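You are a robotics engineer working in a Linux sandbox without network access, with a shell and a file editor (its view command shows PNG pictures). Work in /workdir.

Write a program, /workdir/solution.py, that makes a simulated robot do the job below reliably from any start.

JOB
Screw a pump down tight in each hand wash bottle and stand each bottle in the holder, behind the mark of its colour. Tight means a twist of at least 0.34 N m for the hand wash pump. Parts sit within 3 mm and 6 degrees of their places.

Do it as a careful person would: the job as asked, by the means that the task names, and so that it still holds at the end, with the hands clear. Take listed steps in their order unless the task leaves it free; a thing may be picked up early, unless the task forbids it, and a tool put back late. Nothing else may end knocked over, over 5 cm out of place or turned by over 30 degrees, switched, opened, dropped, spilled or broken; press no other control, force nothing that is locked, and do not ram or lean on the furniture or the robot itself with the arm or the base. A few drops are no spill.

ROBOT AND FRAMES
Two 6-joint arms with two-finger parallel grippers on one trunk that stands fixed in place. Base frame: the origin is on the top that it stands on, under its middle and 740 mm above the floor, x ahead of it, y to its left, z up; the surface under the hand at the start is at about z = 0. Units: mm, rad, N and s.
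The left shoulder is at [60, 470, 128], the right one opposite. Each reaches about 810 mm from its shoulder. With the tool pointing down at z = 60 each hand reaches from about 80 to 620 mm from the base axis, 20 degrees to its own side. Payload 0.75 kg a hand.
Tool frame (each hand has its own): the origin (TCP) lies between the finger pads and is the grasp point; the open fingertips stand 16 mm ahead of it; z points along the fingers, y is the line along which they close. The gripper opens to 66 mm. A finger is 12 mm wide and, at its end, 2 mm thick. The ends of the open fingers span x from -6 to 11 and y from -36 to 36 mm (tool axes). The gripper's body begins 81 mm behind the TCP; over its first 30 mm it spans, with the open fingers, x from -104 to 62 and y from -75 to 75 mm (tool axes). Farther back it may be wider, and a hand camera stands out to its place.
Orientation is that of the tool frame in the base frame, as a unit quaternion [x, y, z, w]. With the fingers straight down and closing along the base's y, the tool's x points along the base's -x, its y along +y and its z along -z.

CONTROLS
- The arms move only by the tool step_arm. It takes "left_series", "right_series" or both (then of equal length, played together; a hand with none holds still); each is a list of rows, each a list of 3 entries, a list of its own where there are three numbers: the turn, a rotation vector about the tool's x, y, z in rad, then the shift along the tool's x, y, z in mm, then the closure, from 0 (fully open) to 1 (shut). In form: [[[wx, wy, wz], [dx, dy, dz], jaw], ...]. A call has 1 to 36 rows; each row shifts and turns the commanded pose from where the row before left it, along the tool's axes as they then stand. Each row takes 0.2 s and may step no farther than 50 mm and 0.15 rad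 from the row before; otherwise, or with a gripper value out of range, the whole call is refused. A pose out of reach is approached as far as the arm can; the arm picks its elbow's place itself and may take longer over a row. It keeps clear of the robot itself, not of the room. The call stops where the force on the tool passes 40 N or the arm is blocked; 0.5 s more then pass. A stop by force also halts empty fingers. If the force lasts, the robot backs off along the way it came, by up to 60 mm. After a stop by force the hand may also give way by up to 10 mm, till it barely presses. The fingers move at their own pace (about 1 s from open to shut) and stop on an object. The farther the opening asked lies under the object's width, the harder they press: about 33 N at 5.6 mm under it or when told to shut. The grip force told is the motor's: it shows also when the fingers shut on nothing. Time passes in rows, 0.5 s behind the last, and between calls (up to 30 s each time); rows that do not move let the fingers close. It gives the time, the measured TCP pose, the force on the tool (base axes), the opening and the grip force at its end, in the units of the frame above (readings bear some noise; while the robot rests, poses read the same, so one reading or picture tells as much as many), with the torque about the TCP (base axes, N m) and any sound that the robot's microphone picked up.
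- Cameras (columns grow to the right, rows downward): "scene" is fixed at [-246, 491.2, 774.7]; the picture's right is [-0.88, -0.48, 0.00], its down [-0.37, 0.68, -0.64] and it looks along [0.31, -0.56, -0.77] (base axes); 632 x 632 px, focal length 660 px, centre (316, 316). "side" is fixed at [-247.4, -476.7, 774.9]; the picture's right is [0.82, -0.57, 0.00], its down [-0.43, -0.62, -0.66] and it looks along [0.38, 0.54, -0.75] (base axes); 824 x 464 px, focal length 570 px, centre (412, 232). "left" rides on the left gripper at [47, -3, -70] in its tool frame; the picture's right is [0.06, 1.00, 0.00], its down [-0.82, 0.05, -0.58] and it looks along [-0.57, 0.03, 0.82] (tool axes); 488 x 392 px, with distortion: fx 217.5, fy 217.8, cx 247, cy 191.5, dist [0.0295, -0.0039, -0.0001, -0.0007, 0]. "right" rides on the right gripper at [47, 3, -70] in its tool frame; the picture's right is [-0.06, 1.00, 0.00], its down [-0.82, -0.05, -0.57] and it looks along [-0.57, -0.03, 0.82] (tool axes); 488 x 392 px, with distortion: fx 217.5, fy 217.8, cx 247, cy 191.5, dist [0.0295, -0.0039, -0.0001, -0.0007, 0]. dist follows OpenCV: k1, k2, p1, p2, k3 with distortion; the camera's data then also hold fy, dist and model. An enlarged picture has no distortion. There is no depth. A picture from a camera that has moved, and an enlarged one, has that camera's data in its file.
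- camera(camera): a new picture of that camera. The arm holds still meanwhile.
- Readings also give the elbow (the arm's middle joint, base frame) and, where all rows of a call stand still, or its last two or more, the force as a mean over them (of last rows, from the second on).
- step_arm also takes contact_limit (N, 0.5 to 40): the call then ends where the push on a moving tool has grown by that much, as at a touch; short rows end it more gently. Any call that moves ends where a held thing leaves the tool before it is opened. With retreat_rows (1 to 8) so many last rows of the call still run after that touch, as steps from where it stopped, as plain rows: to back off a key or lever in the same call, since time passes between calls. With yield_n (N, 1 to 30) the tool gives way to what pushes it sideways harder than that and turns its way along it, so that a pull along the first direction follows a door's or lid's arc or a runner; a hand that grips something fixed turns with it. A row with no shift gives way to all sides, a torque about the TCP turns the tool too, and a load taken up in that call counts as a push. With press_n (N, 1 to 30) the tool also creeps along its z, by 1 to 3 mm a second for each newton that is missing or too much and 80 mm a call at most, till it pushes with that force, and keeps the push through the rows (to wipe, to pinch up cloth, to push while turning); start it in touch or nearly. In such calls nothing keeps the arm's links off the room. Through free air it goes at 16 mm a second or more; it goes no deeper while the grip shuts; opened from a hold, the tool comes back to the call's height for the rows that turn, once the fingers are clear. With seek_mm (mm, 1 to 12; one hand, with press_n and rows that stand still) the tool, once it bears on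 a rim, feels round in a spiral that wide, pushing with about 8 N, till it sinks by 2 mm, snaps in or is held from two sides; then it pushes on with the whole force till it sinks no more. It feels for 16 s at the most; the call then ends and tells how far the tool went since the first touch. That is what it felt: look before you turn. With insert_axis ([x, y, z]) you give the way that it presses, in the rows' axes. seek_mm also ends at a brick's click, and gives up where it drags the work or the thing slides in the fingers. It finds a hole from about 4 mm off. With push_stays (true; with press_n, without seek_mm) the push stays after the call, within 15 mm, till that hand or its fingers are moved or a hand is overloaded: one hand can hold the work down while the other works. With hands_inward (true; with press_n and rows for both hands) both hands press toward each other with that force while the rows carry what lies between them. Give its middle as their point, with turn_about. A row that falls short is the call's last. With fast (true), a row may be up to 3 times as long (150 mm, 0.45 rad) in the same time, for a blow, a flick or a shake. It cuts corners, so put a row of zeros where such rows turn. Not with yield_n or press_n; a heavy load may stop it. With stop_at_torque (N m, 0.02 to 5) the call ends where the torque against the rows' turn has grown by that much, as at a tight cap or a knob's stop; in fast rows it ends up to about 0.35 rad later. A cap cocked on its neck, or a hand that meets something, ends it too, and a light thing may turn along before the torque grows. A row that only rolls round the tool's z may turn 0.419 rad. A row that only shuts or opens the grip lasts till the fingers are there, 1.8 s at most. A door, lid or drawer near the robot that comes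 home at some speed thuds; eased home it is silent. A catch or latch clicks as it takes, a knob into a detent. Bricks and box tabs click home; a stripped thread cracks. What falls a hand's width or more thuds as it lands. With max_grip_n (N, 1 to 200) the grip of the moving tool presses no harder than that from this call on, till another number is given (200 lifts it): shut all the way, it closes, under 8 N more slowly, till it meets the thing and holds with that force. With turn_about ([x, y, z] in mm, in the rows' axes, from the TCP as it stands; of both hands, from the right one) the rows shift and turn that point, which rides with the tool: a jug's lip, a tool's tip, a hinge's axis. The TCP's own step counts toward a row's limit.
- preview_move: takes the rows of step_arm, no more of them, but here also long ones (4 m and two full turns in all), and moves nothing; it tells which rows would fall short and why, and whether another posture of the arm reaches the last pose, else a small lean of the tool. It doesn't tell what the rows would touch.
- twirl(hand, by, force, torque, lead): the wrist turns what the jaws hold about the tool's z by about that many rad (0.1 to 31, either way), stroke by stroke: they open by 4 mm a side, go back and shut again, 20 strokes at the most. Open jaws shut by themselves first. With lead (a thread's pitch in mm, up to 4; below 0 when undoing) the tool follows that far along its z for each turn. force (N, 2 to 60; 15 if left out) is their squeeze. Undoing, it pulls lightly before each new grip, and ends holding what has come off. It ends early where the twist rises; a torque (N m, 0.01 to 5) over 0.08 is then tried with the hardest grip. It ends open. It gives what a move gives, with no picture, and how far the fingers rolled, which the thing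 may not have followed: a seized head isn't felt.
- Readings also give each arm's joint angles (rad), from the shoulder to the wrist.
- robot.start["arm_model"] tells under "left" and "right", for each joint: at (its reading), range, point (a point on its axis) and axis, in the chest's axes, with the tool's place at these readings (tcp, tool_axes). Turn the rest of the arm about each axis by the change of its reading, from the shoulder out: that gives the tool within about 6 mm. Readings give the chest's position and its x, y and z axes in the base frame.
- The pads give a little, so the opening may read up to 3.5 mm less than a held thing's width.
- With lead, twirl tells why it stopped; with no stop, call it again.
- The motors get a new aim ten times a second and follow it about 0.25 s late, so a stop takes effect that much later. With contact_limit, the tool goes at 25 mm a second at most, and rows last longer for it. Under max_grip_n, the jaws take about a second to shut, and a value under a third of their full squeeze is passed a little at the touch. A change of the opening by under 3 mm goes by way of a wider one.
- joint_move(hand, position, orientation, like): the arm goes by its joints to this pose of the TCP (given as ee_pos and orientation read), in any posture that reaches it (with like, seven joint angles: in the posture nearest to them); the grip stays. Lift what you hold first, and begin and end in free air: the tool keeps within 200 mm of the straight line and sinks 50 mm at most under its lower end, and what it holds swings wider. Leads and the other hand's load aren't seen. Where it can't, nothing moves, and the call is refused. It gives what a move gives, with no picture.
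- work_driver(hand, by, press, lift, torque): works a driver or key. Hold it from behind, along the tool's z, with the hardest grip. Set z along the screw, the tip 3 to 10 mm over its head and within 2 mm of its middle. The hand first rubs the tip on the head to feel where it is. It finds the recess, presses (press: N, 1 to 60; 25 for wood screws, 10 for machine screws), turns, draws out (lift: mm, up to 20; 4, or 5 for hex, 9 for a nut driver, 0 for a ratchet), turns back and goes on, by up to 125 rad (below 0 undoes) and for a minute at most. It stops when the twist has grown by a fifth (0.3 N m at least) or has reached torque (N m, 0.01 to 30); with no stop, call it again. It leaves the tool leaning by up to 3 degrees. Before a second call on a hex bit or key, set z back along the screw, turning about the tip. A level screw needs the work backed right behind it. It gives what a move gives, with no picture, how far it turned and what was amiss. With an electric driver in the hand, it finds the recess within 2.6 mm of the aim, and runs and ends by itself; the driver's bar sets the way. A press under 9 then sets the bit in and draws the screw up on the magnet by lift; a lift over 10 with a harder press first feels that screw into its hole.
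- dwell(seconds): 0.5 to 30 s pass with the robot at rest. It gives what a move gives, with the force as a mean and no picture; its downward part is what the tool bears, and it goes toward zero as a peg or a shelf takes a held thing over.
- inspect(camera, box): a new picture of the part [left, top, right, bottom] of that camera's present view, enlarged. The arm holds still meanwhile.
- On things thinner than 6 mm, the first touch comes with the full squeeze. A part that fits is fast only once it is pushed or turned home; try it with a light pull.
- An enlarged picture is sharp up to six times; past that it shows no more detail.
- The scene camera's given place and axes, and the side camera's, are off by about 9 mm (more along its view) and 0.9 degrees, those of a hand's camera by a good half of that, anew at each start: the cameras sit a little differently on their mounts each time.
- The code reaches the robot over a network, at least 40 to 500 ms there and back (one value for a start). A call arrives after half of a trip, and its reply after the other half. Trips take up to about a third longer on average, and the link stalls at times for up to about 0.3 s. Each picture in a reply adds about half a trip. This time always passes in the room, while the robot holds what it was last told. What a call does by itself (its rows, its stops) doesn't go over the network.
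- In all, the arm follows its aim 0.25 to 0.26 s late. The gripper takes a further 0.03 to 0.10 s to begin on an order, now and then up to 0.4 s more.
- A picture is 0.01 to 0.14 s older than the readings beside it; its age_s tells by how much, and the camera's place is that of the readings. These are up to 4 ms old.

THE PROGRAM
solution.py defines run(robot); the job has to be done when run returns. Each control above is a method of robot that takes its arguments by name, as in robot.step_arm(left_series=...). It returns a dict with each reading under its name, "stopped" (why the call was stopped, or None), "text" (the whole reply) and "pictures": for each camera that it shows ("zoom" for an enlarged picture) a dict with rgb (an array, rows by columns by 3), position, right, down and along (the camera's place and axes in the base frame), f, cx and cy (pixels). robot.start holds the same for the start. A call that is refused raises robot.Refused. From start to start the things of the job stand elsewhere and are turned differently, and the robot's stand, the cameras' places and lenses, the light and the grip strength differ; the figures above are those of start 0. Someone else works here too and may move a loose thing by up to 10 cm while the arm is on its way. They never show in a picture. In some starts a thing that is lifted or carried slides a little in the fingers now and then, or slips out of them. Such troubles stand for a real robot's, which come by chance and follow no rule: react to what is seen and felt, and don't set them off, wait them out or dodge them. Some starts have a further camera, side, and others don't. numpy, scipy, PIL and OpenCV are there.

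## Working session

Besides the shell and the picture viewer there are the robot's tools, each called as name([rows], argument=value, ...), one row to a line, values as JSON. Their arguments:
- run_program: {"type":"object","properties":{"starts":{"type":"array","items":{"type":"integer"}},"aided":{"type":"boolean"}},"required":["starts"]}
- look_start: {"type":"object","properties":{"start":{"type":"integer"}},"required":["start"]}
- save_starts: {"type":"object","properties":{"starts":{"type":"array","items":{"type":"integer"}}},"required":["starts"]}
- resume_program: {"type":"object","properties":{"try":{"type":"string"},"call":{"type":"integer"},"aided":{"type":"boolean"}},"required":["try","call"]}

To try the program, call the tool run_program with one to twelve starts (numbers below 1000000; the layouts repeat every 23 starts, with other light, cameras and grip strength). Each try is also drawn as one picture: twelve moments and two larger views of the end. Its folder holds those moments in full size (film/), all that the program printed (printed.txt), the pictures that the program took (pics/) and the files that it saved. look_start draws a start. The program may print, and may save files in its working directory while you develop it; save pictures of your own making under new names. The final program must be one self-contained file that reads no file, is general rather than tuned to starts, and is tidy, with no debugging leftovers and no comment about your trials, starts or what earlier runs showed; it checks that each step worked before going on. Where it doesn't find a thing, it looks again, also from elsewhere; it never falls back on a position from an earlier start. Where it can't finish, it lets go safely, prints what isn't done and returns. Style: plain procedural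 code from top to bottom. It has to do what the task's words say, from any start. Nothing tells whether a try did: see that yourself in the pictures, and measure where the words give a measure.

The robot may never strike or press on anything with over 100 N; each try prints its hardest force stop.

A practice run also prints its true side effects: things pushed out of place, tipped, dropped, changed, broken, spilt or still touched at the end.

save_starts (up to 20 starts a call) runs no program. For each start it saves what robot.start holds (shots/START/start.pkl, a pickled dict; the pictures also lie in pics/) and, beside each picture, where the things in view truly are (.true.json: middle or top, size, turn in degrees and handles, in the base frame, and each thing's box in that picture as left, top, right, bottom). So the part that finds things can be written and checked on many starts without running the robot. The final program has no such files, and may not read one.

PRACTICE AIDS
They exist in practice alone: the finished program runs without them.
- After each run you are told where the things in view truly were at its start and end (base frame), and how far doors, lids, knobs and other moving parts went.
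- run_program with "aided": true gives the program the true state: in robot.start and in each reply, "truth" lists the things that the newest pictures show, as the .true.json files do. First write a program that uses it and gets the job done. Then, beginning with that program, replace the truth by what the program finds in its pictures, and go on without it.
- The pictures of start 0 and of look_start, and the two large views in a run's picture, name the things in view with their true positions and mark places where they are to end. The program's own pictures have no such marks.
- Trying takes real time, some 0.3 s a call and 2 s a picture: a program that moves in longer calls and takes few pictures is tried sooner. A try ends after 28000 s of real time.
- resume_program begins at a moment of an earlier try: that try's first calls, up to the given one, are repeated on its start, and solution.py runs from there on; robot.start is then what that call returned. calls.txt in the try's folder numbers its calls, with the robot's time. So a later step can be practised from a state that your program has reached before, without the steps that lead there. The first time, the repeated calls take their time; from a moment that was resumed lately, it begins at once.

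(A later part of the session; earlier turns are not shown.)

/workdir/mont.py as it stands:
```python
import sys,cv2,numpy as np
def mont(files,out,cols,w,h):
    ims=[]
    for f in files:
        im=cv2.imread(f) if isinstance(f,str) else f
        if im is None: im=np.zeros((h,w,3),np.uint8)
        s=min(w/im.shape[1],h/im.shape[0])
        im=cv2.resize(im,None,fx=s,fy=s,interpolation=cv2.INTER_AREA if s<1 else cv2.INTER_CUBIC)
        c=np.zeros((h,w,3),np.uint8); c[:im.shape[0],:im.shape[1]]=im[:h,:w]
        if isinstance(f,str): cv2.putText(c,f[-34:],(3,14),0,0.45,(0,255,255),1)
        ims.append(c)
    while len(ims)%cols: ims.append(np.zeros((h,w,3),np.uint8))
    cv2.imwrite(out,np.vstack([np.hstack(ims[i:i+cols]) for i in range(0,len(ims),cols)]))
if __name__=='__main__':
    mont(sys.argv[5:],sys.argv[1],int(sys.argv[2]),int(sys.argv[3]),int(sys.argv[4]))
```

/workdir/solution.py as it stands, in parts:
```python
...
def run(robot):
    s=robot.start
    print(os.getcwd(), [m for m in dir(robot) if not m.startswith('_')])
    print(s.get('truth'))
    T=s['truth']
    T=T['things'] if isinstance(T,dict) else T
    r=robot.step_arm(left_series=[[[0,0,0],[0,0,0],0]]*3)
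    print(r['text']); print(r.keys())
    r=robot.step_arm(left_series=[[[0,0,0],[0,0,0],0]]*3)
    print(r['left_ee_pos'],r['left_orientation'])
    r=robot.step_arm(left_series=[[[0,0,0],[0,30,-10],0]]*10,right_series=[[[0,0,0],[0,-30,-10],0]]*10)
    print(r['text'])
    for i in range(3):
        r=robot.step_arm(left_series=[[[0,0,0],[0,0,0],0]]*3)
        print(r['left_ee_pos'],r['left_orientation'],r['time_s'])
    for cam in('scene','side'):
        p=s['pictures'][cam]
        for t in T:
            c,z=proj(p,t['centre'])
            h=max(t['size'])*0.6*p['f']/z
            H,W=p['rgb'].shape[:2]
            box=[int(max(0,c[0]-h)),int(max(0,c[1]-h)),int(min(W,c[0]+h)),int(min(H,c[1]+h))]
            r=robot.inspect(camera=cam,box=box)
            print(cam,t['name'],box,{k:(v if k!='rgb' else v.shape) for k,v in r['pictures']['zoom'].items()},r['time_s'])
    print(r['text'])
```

```bash
cd /workdir; ls -R runs/004_start3; head -c 2500 runs/004_start3/printed.txt; cat runs/004_start3/calls.txt | cut -c1-300; sed -i "s/,r\['time_s'\])\$/)/" solution.py; grep -n time_s solution.py
```

```text
runs/004_start3:
calls.txt
film
film.png
pics
printed.txt
solution.py

runs/004_start3/film:
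00_0s.png
01_0s.png
02_0s.png
03_6s.png
04_6s.png
05_6s.png
06_6s.png
07_6s.png
08_6s.png
09_11s.png
10_11s.png
11_11s.png

runs/004_start3/pics:
000_left.json
000_left.png
000_right.json
000_right.png
000_scene.json
000_scene.png
000_side.json
000_side.png
008_zoom.json
008_zoom.png
/workdir/runs/004_start3 ['Refused', 'start']
[{'name': 'bottle holder', 'centre': [206.0, 40.0, 14.0], 'size': [190.0, 100.0, 28.0], 'yaw': -84.0, 'tilt': 0, 'foot_top_z': [0.0, 28.0]}, {'name': 'hand wash bottle', 'centre': [193.0, -127.0, 56.0], 'size': [58.0, 58.0, 112.0], 'yaw': -25.0, 'tilt': 0, 'foot_top_z': [0.0, 112.0]}, {'name': 'hand wash bottle', 'centre': [-3.0, 130.0, 56.0], 'size': [58.0, 58.0, 112.0], 'yaw': -90.0, 'tilt': 0, 'foot_top_z': [0.0, 112.0]}, {'name': 'hand wash pump', 'centre': [204.0, 215.0, 11.0], 'size': [59.0, 32.0, 128.0], 'yaw': -80.0, 'tilt': 90, 'foot_top_z': [-14.0, 36.0]}, {'name': 'hand wash pump', 'centre': [175.0, -272.0, 11.0], 'size': [59.0, 32.0, 128.0], 'yaw': -62.0, 'tilt': 90, 'foot_top_z': [-14.0, 36.0]}, {'name': 'hand wash leaflet', 'centre': [421.0, -9.0, 133.0], 'size': [420.0, 193.0, 265.0], 'yaw': -88.0, 'tilt': 0, 'foot_top_z': [0.0, 265.0]}]
time_s: 1.4
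left_ee_pos: [324.5, 140.4, 238.8]
left_orientation: [0.003, 1.0, 0.006, -0.004]
left_contact_force: [2.9, -2.0, 1.7]
left_mean force: [2.05, -2.36, 1.75]
left_torque: [0.01, 0.01, -0.01]
left_grip_width: 65.8
left_grip_force: 0.1
left_joint angles: [0.895, 0.234, 0.0, 1.229, 0.0, 1.695, 0.89]
left_elbow: [141.1, 372.7, 406.2]
right_ee_pos: [317.7, -153.0, 273.0]
right_orientation: [-0.002, 1.0, -0.01, -0.008]
right_contact_force: [-0.4, -1.8, -1.3]
right_mean force: [-1.32, -1.87, -1.26]
right_torque: [0.04, -0.01, -0.02]
right_grip_width: 66.2
right_grip_force: 0.1
right_joint angles: [0.888, 0.208, 0.0, 1.15, 0.002, 1.808, 0.885]
right_elbow: [134.5, -381.4, 409.2]
left joints allow a turn about the tool's z of: [3.84, -2.094]
chest position: [0.0, 0.1, 127.9]
chest axes: [[1.0, 0.0, 0.0], [0.0, 1.0, 0.0], [0.0, 0.0, 1.0]]
dict_keys(['stopped', 'text', 'time_s', 'left_ee_pos', 'left_orientation', 'left_contact_force', 'left_mean force', 'left_torque', 'left_grip_width', 'left_grip_force', 'left_joint angles', 'left_elbow', 'right_ee_pos', 'right_orientation', 'right_contact_force', 'right_mean force', 'right_torque', 'right_grip_width', 'right_grip_force', 'right_joint angles', 'right_elbow', "left joints allow a turn about the tool's z of", 'chest position', 'chest axes', 'truth', 'pictures'])
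[324.4, 140.5, 238.6] [0.003, 1.0, 0.006, -0.004]
time_s: 5.7
left_ee_pos: [325.2, 441.2, 337.6]
left_orientation: [0.0, 1.0, 0.002, -0.017]
left_contact_force: [0.8, 0.3, -2.5]
left_torque: [0.01, -0.01, 0.05]
left_grip_width: 65.8
left_grip_force: 0.2
left1 1.4 s step_arm
2 2.9 s step_arm
3 5.7 s step_arm
4 7.2 s step_arm
5 8.7 s step_arm
6 10.2 s step_arm
7 10.6 s inspect
```

run_program(starts=[3], aided=true)

```text
start 3: the program ran to its end; ended at 17 s after 18 calls; force stops 0; side effects: none; picture: runs/005_start3/film.png
truly, at the start (base frame, mm): bottle holder middle [206.0, 40.0, 14.0], turned -84.0 degrees; hand wash bottle middle [193.0, -127.0, 56.0], turned -25.0 degrees; hand wash bottle middle [-3.0, 130.0, 56.0], turned -90.0 degrees; hand wash pump middle [204.0, 215.0, 11.0], turned -80.0 degrees; hand wash pump middle [175.0, -272.0, 11.0], turned -62.0 degrees; hand wash leaflet middle [421.0, -9.0, 133.0], turned -88.0 degrees
truly, at the end (base frame, mm): bottle holder middle [206.0, 40.0, 14.0], turned -84.0 degrees; hand wash bottle middle [193.0, -127.0, 56.0], turned -25.0 degrees; hand wash bottle middle [-3.0, 130.0, 56.0], turned -90.0 degrees; hand wash pump middle [204.0, 215.0, 11.0], turned -80.0 degrees; hand wash pump middle [175.0, -272.0, 11.0], turned -62.0 degrees
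 1220.0, 'cy': -505.6, 'age_s': 0.054, 'rgb': (632, 632, 3)}
scene hand wash pump [273, 188, 361, 276] {'position': array([-143.8,  464.5,  823.2]), 'right': array([-0.9166, -0.3998,  0.    ]), 'down': array([-0.3179,  0.7288, -0.6065]), 'along': array([ 0.2425, -0.5559, -0.7951]), 'f': 4678.1, 'cx': 308.8, 'cy': 919.3, 'age_s': 0.07, 'rgb': (632, 632, 3)}
scene hand wash leaflet [0, 70, 263, 416] {'position': array([-143.8,  464.5,  823.2]), 'right': array([-0.9166, -0.3998,  0.    ]), 'down': array([-0.3179,  0.7288, -0.6065]), 'along': array([ 0.2425, -0.5559, -0.7951]), 'f': 1189.8, 'cx': 577.2, 'cy': 449.3, 'age_s': 0.097, 'rgb': (632, 632, 3)}
side bottle holder [423, 172, 555, 305] {'position': array([-209.6, -560.1,  782. ]), 'right': array([ 0.9126, -0.4088,  0.    ]), 'down': array([-0.2954, -0.6595, -0.6912]), 'along': array([ 0.2825,  0.6308, -0.7227]), 'f': 2127.3, 'cx': 143.4, 'cy': 209.3, 'age_s': 0.055, 'rgb': (464, 824, 3)}
side hand wash bottle [494, 252, 584, 342] {'position': array([-209.6, -560.1,  782. ]), 'right': array([ 0.9126, -0.4088,  0.    ]), 'down': array([-0.2954, -0.6595, -0.6912]), 'along': array([ 0.2825,  0.6308, -0.7227]), 'f': 3143.7, 'cx': -242.8, 'cy': -103.1, 'age_s': 0.071, 'rgb': (464, 824, 3)}
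side hand wash bottle [315, 183, 396, 263] {'position': array([-209.6, -560.1,  782. ]), 'right': array([ 0.9126, -0.4088,  0.    ]), 'down': array([-0.2954, -0.6595, -0.6912]), 'along': array([ 0.2825,  0.6308, -0.7227]), 'f': 3536.7, 'cx': 739.7, 'cy': 284.2, 'age_s': 0.068, 'rgb': (464, 824, 3)}
side hand wash pump [403, 139, 484, 219] {'position': array([-209.6, -560.1,  782. ]), 'right': array([ 0.9126, -0.4088,  0.    ]), 'down': array([-0.2954, -0.6595, -0.6912]), 'along': array([ 0.2825,  0.6308, -0.7227]), 'f': 3536.7, 'cx': 229.3, 'cy': 539.4, 'age_s': 0.075, 'rgb': (464, 824, 3)}
side hand wash pump [524, 341, 635, 452] {'position': array([-209.6, -560.1,  782. ]), 'right': array([ 0.9126, -0.4088,  0.    ]), 'down': array([-0.2954, -0.6595, -0.6912]), 'along': array([ 0.2825,  0.6308, -0.7227]), 'f': 2549.0, 'cx': -288.2, 'cy': -455.6, 'age_s': 0.071, 'rgb': (464, 824, 3)}
side hand wash leaflet [472, 15, 781, 324] {'position': array([-209.6, -560.1,  782. ]), 'right': array([ 0.9126, -0.4088,  0.    ]), 'down': array([-0.2954, -0.6595, -0.6912]), 'along': array([ 0.2825,  0.6308, -0.7227]), 'f': 915.6, 'cx': 205.3, 'cy': 325.9, 'age_s': 0.078, 'rgb': (464, 824, 3)}
1.50 times; it has an f, cx and cy of its own
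```

```bash
cd /workdir; python3 mont.py v/a.png 3 632 632 $(ls runs/005_start3/pics/*zoom.png | head -6); python3 mont.py v/b.png 2 824 464 $(ls runs/005_start3/pics/*zoom.png | tail -6)
```

```text
(no output)
```

View /workdir/v/a.png

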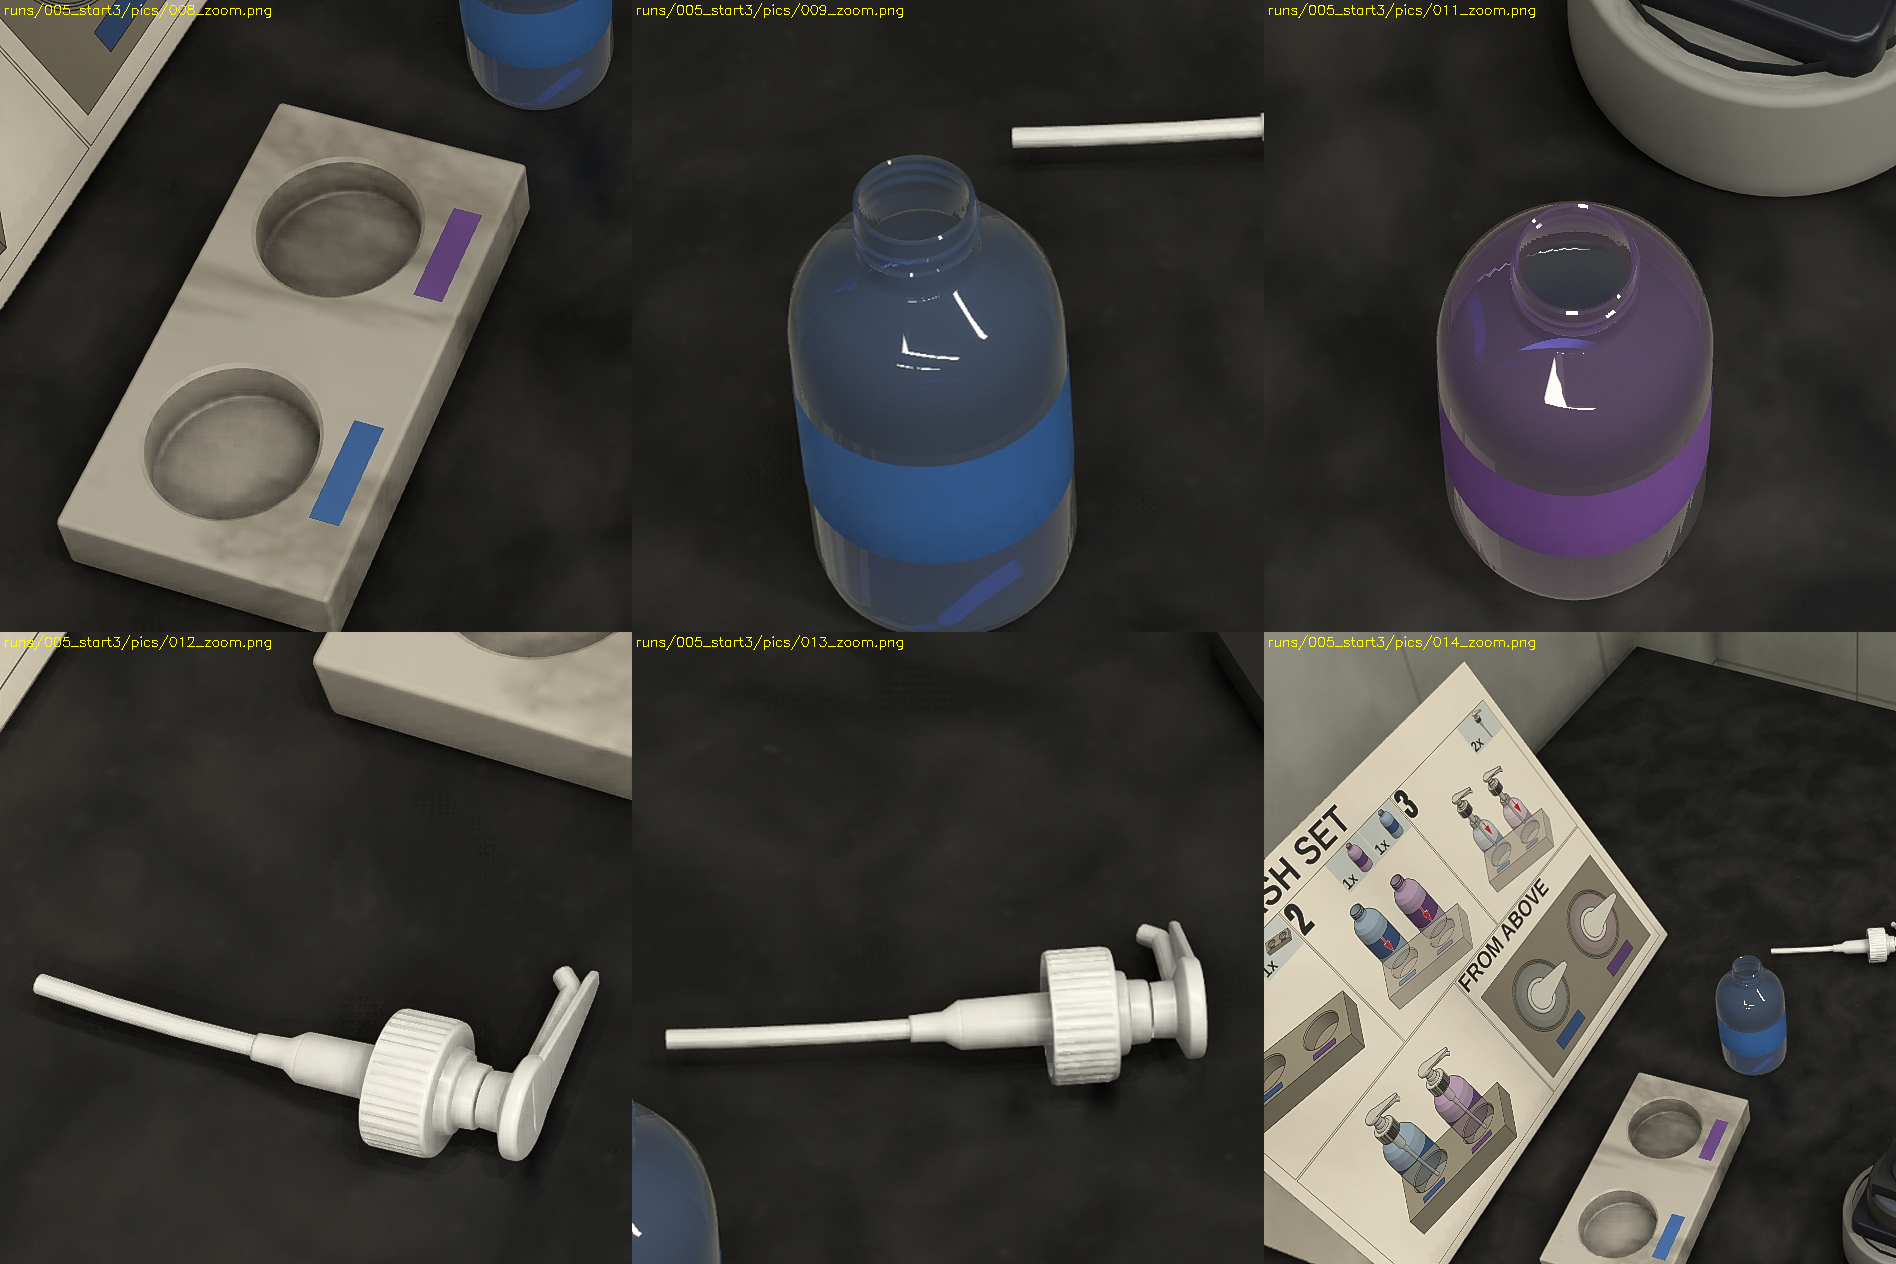

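View /workdir/v/b.png

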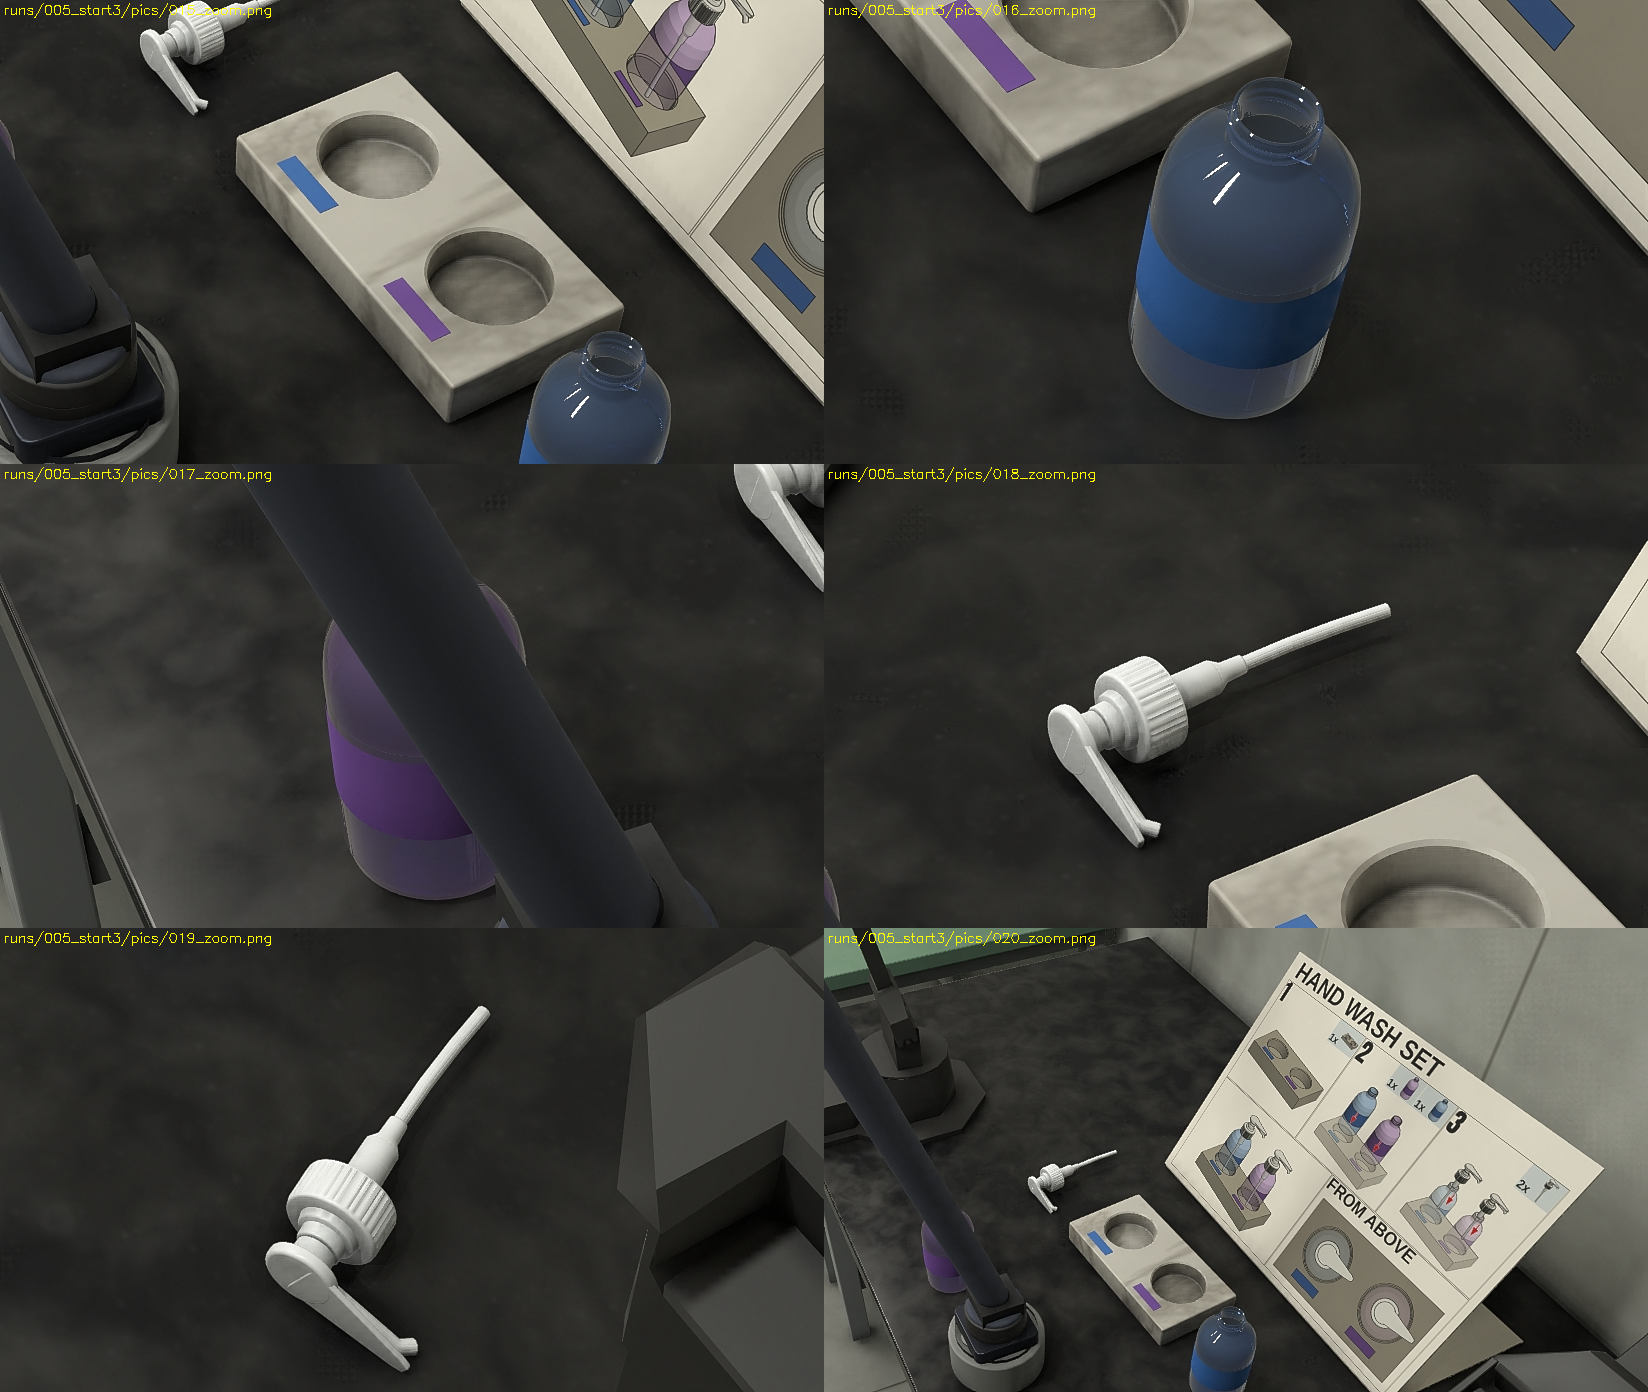

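```bash
cd /workdir; python3 mont.py v/a.png 4 488 392 $(for i in 0 1 2 3 4 5 6 7 ; do echo shots/$i/pics/000_left.png shots/$i/pics/000_right.png; done)
cat > lib0.py <<'E'
import numpy as np, pickle
from scipy.spatial.transform import Rotation as Rot
for s in range(0,12):
    st=pickle.load(open(f'shots/{s}/start.pkl','rb'))
    for h in('left','right'):
        R=Rot.from_quat(st[h+'_orientation']).as_matrix(); p=np.array(st[h+'_ee_pos']); c=st['pictures'][h]
        print(s,h,(R.T@(c['position']-p)).round(1),(R.T@c['right']).round(3),(R.T@c['along']).round(3),c['f'],c['cx'],c['cy'],c['dist'])
E
python3 lib0.py
```

```text
0 left [ 47.2  -3.3 -70.7] [ 0.061  0.998 -0.   ] [-0.574  0.035  0.818] 217.5 247.0 191.5 [ 0.0295 -0.0039 -0.0001 -0.0007  0.    ]
0 right [ 47.    2.5 -70.6] [-0.059  0.998 -0.001] [-0.573 -0.033  0.819] 217.5 247.0 191.5 [ 0.0295 -0.0039 -0.0001 -0.0007  0.    ]
1 left [ 47.7  -2.7 -70.8] [0.06  0.998 0.001] [-0.575  0.034  0.817] 217.5 247.0 191.5 [ 0.0295 -0.0039 -0.0001 -0.0007  0.    ]
1 right [ 46.8   2.3 -69.6] [-0.059  0.998 -0.   ] [-0.574 -0.034  0.818] 217.5 247.0 191.5 [ 0.0295 -0.0039 -0.0001 -0.0007  0.    ]
2 left [ 46.8  -3.1 -70.6] [0.059 0.998 0.001] [-0.574  0.034  0.818] 217.5 247.0 191.5 [ 0.0295 -0.0039 -0.0001 -0.0007  0.    ]
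2 right [ 47.    2.5 -70.4] [-0.059  0.998 -0.   ] [-0.575 -0.034  0.818] 217.5 247.0 191.5 [ 0.0295 -0.0039 -0.0001 -0.0007  0.    ]
3 left [ 47.8  -3.1 -71. ] [0.062 0.998 0.002] [-0.576  0.034  0.817] 217.5 247.0 191.5 [ 0.0295 -0.0039 -0.0001 -0.0007  0.    ]
3 right [ 47.3   2.4 -70.4] [-0.06   0.998  0.001] [-0.575 -0.035  0.817] 217.5 247.0 191.5 [ 0.0295 -0.0039 -0.0001 -0.0007  0.    ]
4 left [ 47.1  -3.1 -70.8] [ 0.06   0.998 -0.002] [-0.573  0.036  0.819] 217.5 247.0 191.5 [ 0.0295 -0.0039 -0.0001 -0.0007  0.    ]
4 right [ 46.9   3.2 -70.4] [-0.06   0.998 -0.   ] [-0.574 -0.034  0.818] 217.5 247.0 191.5 [ 0.0295 -0.0039 -0.0001 -0.0007  0.    ]
5 left [ 47.5  -3.2 -70.8] [ 0.06   0.998 -0.002] [-0.574  0.036  0.818] 217.5 247.0 191.5 [ 0.0295 -0.0039 -0.0001 -0.0007  0.    ]
5 right [ 46.8   2.7 -70.3] [-0.061  0.998  0.001] [-0.575 -0.036  0.817] 217.5 247.0 191.5 [ 0.0295 -0.0039 -0.0001 -0.0007  0.    ]
6 left [ 47.4  -3.  -70.8] [ 0.06   0.998 -0.001] [-0.572  0.035  0.819] 217.5 247.0 191.5 [ 0.0295 -0.0039 -0.0001 -0.0007  0.    ]
6 right [ 47.5   2.6 -70.4] [-0.059  0.998 -0.   ] [-0.574 -0.034  0.818] 217.5 247.0 191.5 [ 0.0295 -0.0039 -0.0001 -0.0007  0.    ]
7 left [ 47.1  -2.9 -70.8] [ 0.062  0.998 -0.   ] [-0.574  0.036  0.818] 217.5 247.0 191.5 [ 0.0295 -0.0039 -0.0001 -0.0007  0.    ]
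7 right [ 46.9   3.  -70.4] [-0.058  0.998 -0.001] [-0.574 -0.032  0.818] 217.5 247.0 191.5 [ 0.0295 -0.0039 -0.0001 -0.0007  0.    ]
8 left [ 47.1  -2.5 -70.7] [0.06  0.998 0.001] [-0.573  0.034  0.819] 217.5 247.0 191.5 [ 0.0295 -0.0039 -0.0001 -0.0007  0.    ]
8 right [ 47.3   3.2 -70.2] [-0.063  0.998  0.001] [-0.572 -0.037  0.819] 217.5 247.0 191.5 [ 0.0295 -0.0039 -0.0001 -0.0007  0.    ]
9 left [ 47.4  -2.5 -71. ] [ 0.059  0.998 -0.001] [-0.574  0.034  0.818] 217.5 247.0 191.5 [ 0.0295 -0.0039 -0.0001 -0.0007  0.    ]
9 right [ 48.    2.2 -70.6] [-0.06   0.998 -0.001] [-0.574 -0.034  0.818] 217.5 247.0 191.5 [ 0.0295 -0.0039 -0.0001 -0.0007  0.    ]
10 left [ 47.   -2.5 -70.8] [0.06  0.998 0.001] [-0.573  0.033  0.819] 217.5 247.0 191.5 [ 0.0295 -0.0039 -0.0001 -0.0007  0.    ]
10 right [ 47.3   3.2 -70.3] [-0.061  0.998 -0.   ] [-0.573 -0.035  0.819] 217.5 247.0 191.5 [ 0.0295 -0.0039 -0.0001 -0.0007  0.    ]
11 left [ 47.5  -2.8 -70.7] [0.061 0.998 0.001] [-0.574  0.034  0.818] 217.5 247.0 191.5 [ 0.0295 -0.0039 -0.0001 -0.0007  0.    ]
11 right [ 47.5   2.4 -70.4] [-0.059  0.998 -0.001] [-0.574 -0.032  0.819] 217.5 247.0 191.5 [ 0.0295 -0.0039 -0.0001 -0.0007  0.    ]
```

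View /workdir/v/a.png

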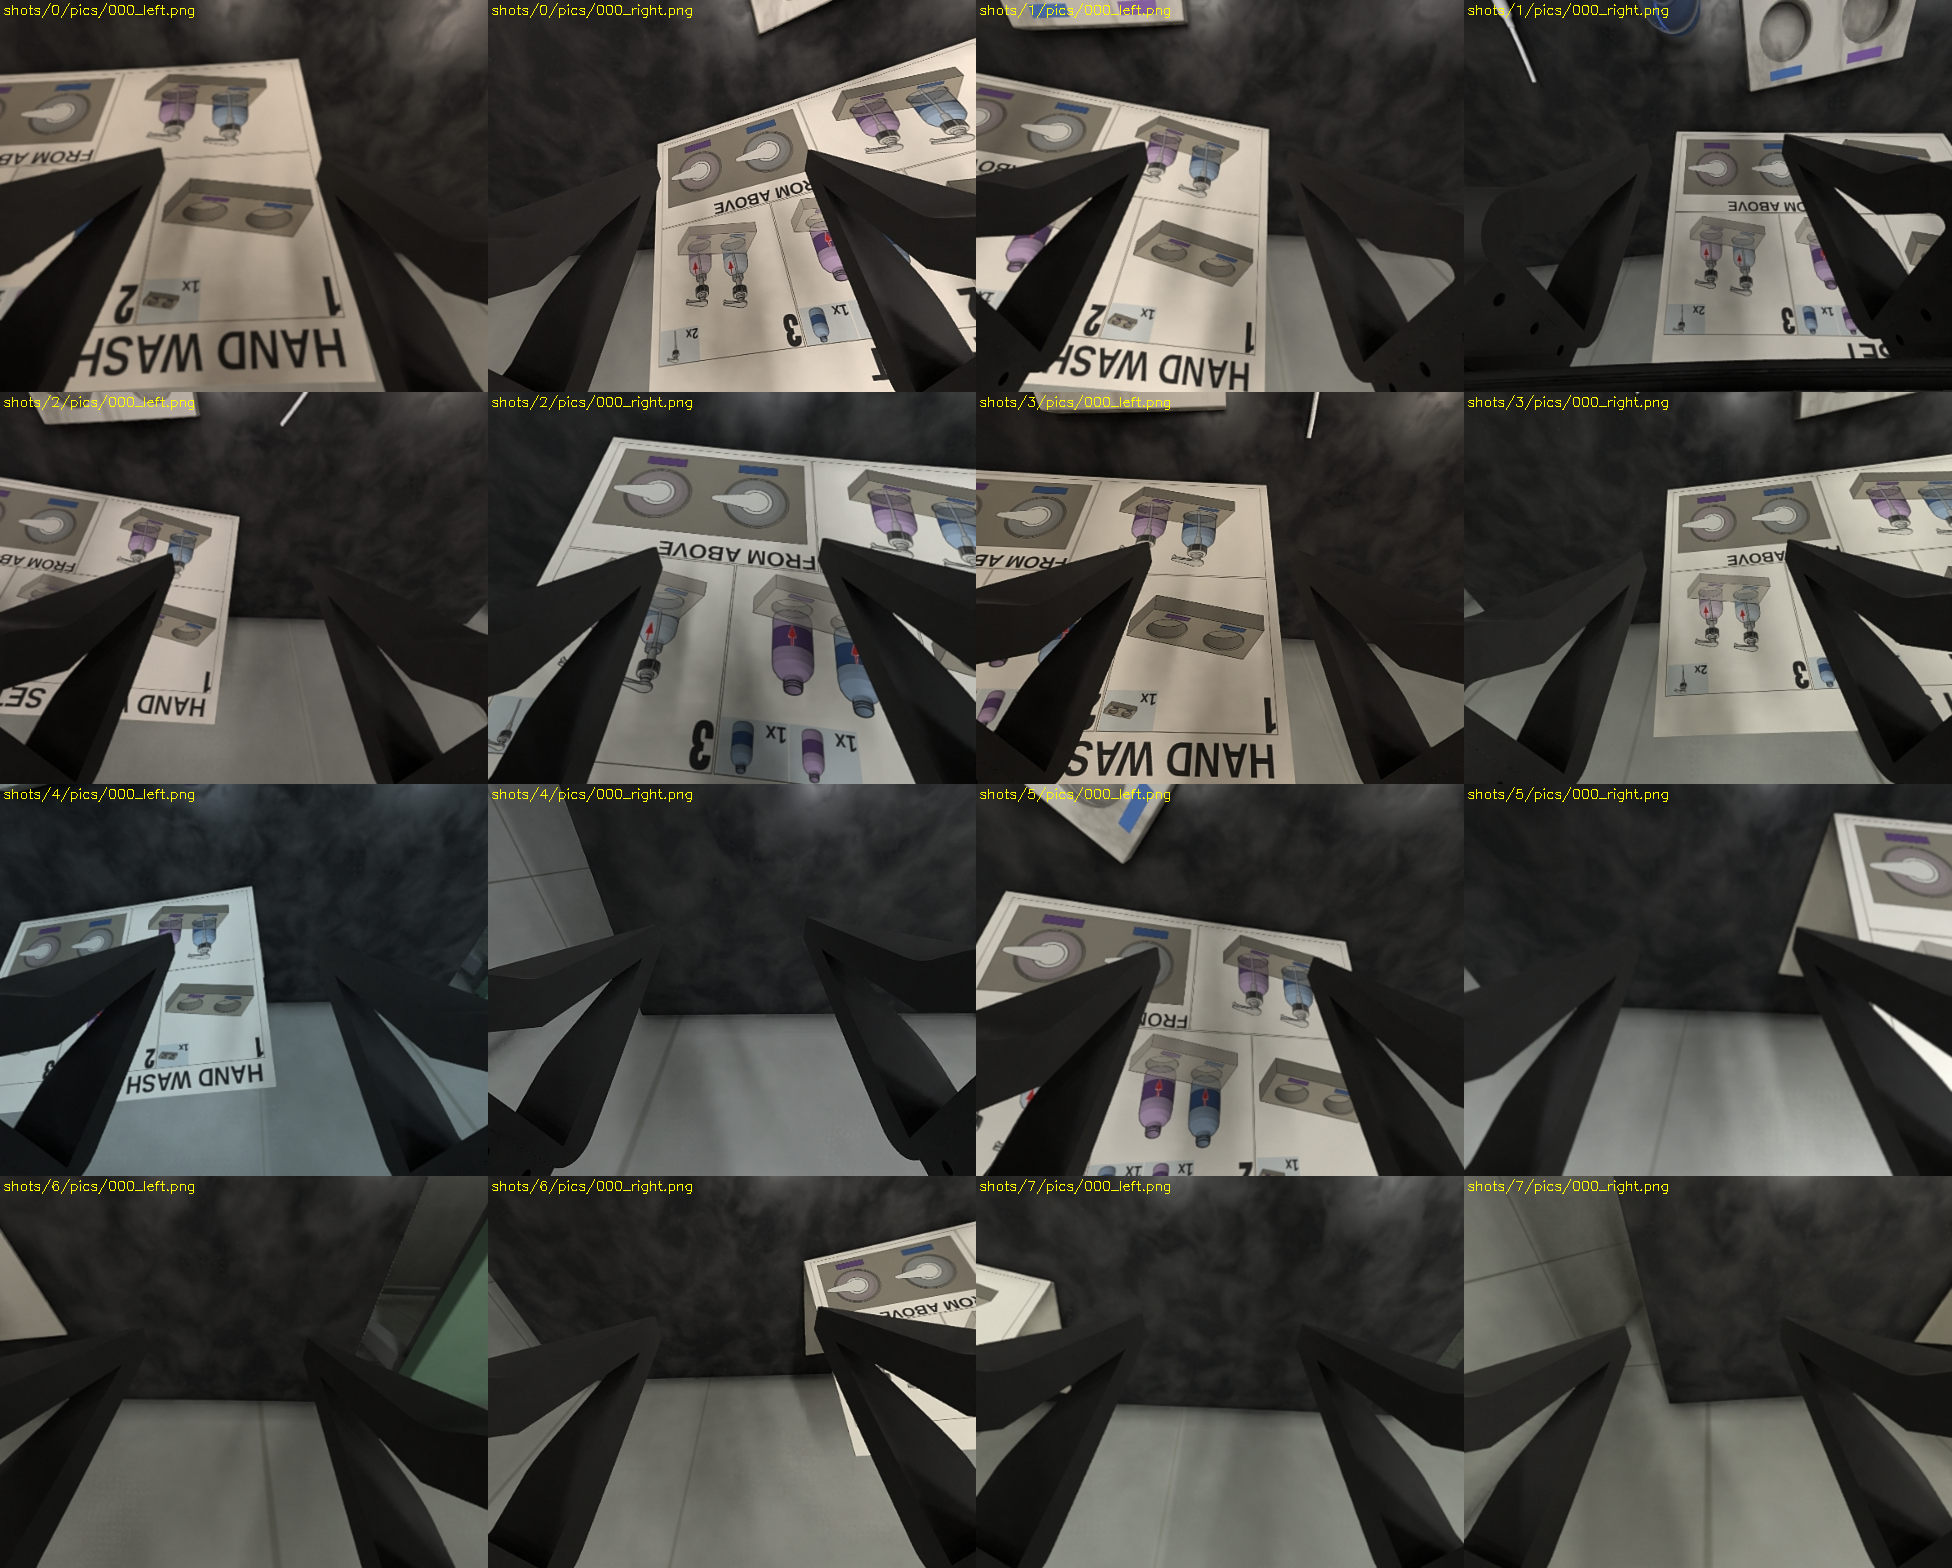

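```bash
cd /workdir; cat > lib.py <<'E'
import numpy as np, cv2, pickle
from scipy.spatial.transform import Rotation as Rot
np.set_printoptions(precision=2,suppress=True,linewidth=170)
HANDS=('left','right')
def unit(v):
    v=np.asarray(v,float); return v/np.linalg.norm(v)
def rot(v): return cv2.Rodrigues(np.asarray(v,float))[0]
def rotvec(R): return Rot.from_matrix(R).as_rotvec()
def pose(R,p):
    T=np.eye(4); T[:3,:3]=R; T[:3,3]=p; return T
def inv(T): return pose(T[:3,:3].T,-T[:3,:3].T@T[:3,3])
def apply(T,P): return np.asarray(P,float)@T[:3,:3].T+T[:3,3]
def twist(v): return pose(rot(v[:3]),v[3:])
def untwist(T): return np.r_[rotvec(T[:3,:3]),T[:3,3]]
def read(r,h): return pose(Rot.from_quat(r[h+'_orientation']).as_matrix(),r[h+'_ee_pos'])
def joints(r,h): return np.array(r[h+'_joint angles'])[[0,1,3,4,5,6]]
def campose(p):
    R=np.c_[p['right'],p['down'],p['along']]; U,_,V=np.linalg.svd(R)
    return pose(U@V,p['position'])
def tool(p,z,x):
    z=unit(z); x=unit(np.asarray(x,float)-z*np.dot(x,z)); return pose(np.c_[x,np.cross(z,x),z],p)
def arm_model(st,h):
    m=st['arm_model'][h]; k=[0,1,3,4,5,6]
    U,_,V=np.linalg.svd(np.array(m['tool_axes']).T)
    c=np.array([0,0,128.])
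    return dict(at=np.array(m['at'])[k],range=np.array(m['range'])[k],point=np.array(m['point'])[k]+c,axis=np.array([unit(a) for a in np.array(m['axis'])[k]]),tool=pose(U@V,np.array(m['tcp'])+c))
def fk(m,q,full=False):
    T=np.eye(4); P=[];A=[]
    for i in range(6):
        P.append(apply(T,m['point'][i]));A.append(T[:3,:3]@m['axis'][i])
        R=rot(m['axis'][i]*(q[i]-m['at'][i]))
        T=T@pose(R,m['point'][i]-R@m['point'][i])
    T=T@m['tool']
    return (T,np.array(P),np.array(A)) if full else T
def ik(m,T,q,n=40):
    q=np.array(q,float)
    for _ in range(n):
        F,P,A=fk(m,q,True)
        e=np.r_[200*rotvec(T[:3,:3]@F[:3,:3].T),T[:3,3]-F[:3,3]]
        if np.abs(e).max()<0.05: return q,True
        J=np.r_[200*A.T,np.cross(A,F[:3,3]-P).T]
        d=np.linalg.solve(J.T@J+4*np.eye(6),J.T@e)
        q=np.clip(q+d*min(1,0.4/np.abs(d).max()),m['range'][:,0],m['range'][:,1])
    return q,False
def rows_between(A,B,jaw,mm=35,rad=0.12):
    w=rotvec(A[:3,:3].T@B[:3,:3]); d=B[:3,3]-A[:3,3]
    n=max(1,int(np.ceil(max(np.linalg.norm(d)/mm,np.linalg.norm(w)/rad))))
    out=[];R=A[:3,:3]
    for i in range(n):
        out.append([(w/n).tolist(),(R.T@d/n).tolist(),jaw]); R=R@rot(w/n)
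    return out
E
cat > solution.py <<'E'
import sys; sys.path.insert(0,'/workdir')
from lib import *
def run(robot):
    s=robot.start; h='left'
    T0=read(s,h); m=arm_model(s,h)
    def show(r,tag):
        T=read(r,h); print(tag,(T[:3,3]-T0[:3,3]),np.degrees(rotvec(T[:3,:3]@T0[:3,:3].T)),'F',r[h+'_contact_force'],r[h+'_torque'],'t',r['time_s'],'fk',untwist(inv(T)@fk(m,joints(r,h)))*[57,57,57,1,1,1])
    def go(d,n=1,w=[0,0,0]):
        r=robot.step_arm(left_series=[[w,d,0]]*n); show(r,f'{w} {d}x{n}'); return r
    for i in range(3):
        go([0,0,-20],3); go([0,0,20],3)
    for i in range(2):
        go([20,0,0],3); go([-20,0,0],3)
    for i in range(2):
        go([0,20,0],3); go([0,-20,0],3)
    for i in range(6): go([0,0,-1])
    for i in range(6): go([0,0,1])
    for i in range(6): go([1,0,0])
    for i in range(6): go([0,1,0])
    for i in range(6): go([0,0,0],1,[0,0.01,0])
    for i in range(6): go([0,0,0],1,[0,-0.01,0])
    for i in range(3): go([0,0,0],1,[0,0,0.1])
    go([0,0,0],1,[0,0,-0.3])
    r=robot.preview_move(left_series=[[[0,0,0],[0,0,-100],0],[[0,0,0],[0,0,-600],0]]); print(r)
    r=robot.step_arm(left_series=[[[0,0.1,0],[0,0,-40],0]]); show(r,'turn+shift'); print(untwist(inv(T0)@read(r,h)))
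    r=robot.camera(camera='left'); print(r.keys(), r['text'])
E
```

```text
(no output)
```

run_program(starts=[3])

```text
start 3: the program ran to its end; ended at 66 s after 57 calls; force stops 0; side effects: none; picture: runs/006_start3/film.png
truly, at the start (base frame, mm): bottle holder middle [206.0, 40.0, 14.0], turned -84.0 degrees; hand wash bottle middle [193.0, -127.0, 56.0], turned -25.0 degrees; hand wash bottle middle [-3.0, 130.0, 56.0], turned -90.0 degrees; hand wash pump middle [204.0, 215.0, 11.0], turned -80.0 degrees; hand wash pump middle [175.0, -272.0, 11.0], turned -62.0 degrees; hand wash leaflet middle [421.0, -9.0, 133.0], turned -88.0 degrees
truly, at the end (base frame, mm): bottle holder middle [206.0, 40.0, 14.0], turned -84.0 degrees; hand wash bottle middle [193.0, -127.0, 56.0], turned -25.0 degrees; hand wash bottle middle [-3.0, 130.0, 56.0], turned -90.0 degrees; hand wash pump middle [204.0, 215.0, 11.0], turned -80.0 degrees; hand wash pump middle [175.0, -272.0, 11.0], turned -62.0 degrees; hand wash leaflet middle [421.0, -9.0, 133.0], turned -88.0 degrees
1.95 0.13] F [-2.9, 4.1, -2.4] [-0.03, -0.06, 0.04] t 51.0 fk [ 0.02  0.03 -0.04 -0.27  0.01 -0.24]
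[0, 0.01, 0] [0, 0, 0]x1 [-7.8  6.9  0.8] [0.13 2.75 0.25] F [-3.5, 3.9, -2.0] [-0.02, -0.07, 0.09] t 52.1 fk [ 0.08  0.   -0.   -0.1   0.06 -0.01]
[0, 0.01, 0] [0, 0, 0]x1 [-9.   7.2  0.8] [0.24 3.09 0.26] F [-4.1, 4.3, -2.7] [-0.02, -0.05, 0.04] t 53.2 fk [-0.05  0.08  0.03 -0.2   0.19  0.12]
[0, -0.01, 0] [0, 0, 0]x1 [-8.5  7.   0.9] [0.01 3.32 0.26] F [-1.5, 2.0, -1.2] [0.01, 0.08, 0.02] t 54.4 fk [-0.04 -0.04  0.   -0.27  0.38 -0.09]
[0, -0.01, 0] [0, 0, 0]x1 [-6.5  7.2  1.2] [0.01 2.63 0.37] F [-0.9, 1.1, -0.9] [0.03, 0.07, 0.0] t 55.4 fk [ 0.02  0.08  0.06 -0.25 -0.03  0.34]
[0, -0.01, 0] [0, 0, 0]x1 [-4.8  6.9  0.9] [0.12 1.94 0.36] F [0.4, 0.7, 0.0] [0.03, 0.04, -0.02] t 56.5 fk [ 0.11  0.12 -0.01 -0.15 -0.2   0.17]
[0, -0.01, 0] [0, 0, 0]x1 [-3.1  5.5 -0.6] [-0.11  1.26  0.36] F [2.6, -3.1, 2.2] [-0.02, 0.06, -0.06] t 57.6 fk [-0.05  0.08 -0.04 -0.09  0.04  0.28]
[0, -0.01, 0] [0, 0, 0]x1 [-3.1  4.9 -2.5] [0.01 0.91 0.35] F [3.1, -3.7, 2.0] [0.0, 0.05, -0.04] t 58.7 fk [-0.1   0.04 -0.03 -0.25 -0.    0.5 ]
[0, -0.01, 0] [0, 0, 0]x1 [-3.3  5.5 -3.1] [0.   0.34 0.35] F [3.9, -3.3, 1.9] [-0.03, 0.04, -0.05] t 59.8 fk [-0.09  0.09 -0.02 -0.16 -0.03  0.59]
[0, 0, 0.1] [0, 0, 0]x1 [-3.7  6.1 -3.2] [ 0.08  0.5  -5.04] F [1.8, -1.9, -0.5] [-0.06, -0.01, 0.03] t 60.9 fk [ 0.01 -0.06 -0.04 -0.45  0.15 -0.36]
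[0, 0, 0.1] [0, 0, 0]x1 [-4.2  5.8 -2.8] [ -0.07   0.45 -10.79] F [1.4, -2.2, 0.0] [-0.03, 0.02, -0.02] t 62.0 fk [-0.   -0.01  0.05  0.19 -0.45 -0.18]
[0, 0, 0.1] [0, 0, 0]x1 [-4.7  6.1 -2.7] [  0.13   0.62 -16.33] F [1.1, -1.3, -0.6] [0.0, 0.01, 0.05] t 63.1 fk [ 0.11 -0.09  0.05 -0.08 -0.41 -0.1 ]
[0, 0, -0.3] [0, 0, 0]x1 [-4.7  6.2 -2.6] [ 0.34  0.23 -0.11] F [-0.3, -0.2, -0.2] [-0.01, -0.03, -0.04] t 64.2 fk [ 0.07 -0.02  0.06  0.03 -0.48 -0.  ]
{'stopped': None, 'text': 'left hand would fall short: row 2 (row 2: joint 5 at its end (1 is at the shoulder); short by 588.0 mm and 0.0 rad; no clear posture reaches the last pose from here)', 'left hand would fall short': 'row 2 (row 2: joint 5 at its end (1 is at the shoulder); short by 588.0 mm and 0.0 rad; no clear posture reaches the last pose from here)', 'pictures': {}}
turn+shift [-7.   6.5 39.9] [0.13 5.15 0.27] F [-3.1, 3.5, -2.5] [0.02, 0.0, 0.02] t 65.6 fk [-0.04  0.11 -0.03  0.41 -0.01 -0.21]
[ -0.     0.09  -0.     7.6    7.17 -39.67]
dict_keys(['stopped', 'text', 'taken', 'pictures']) taken
```

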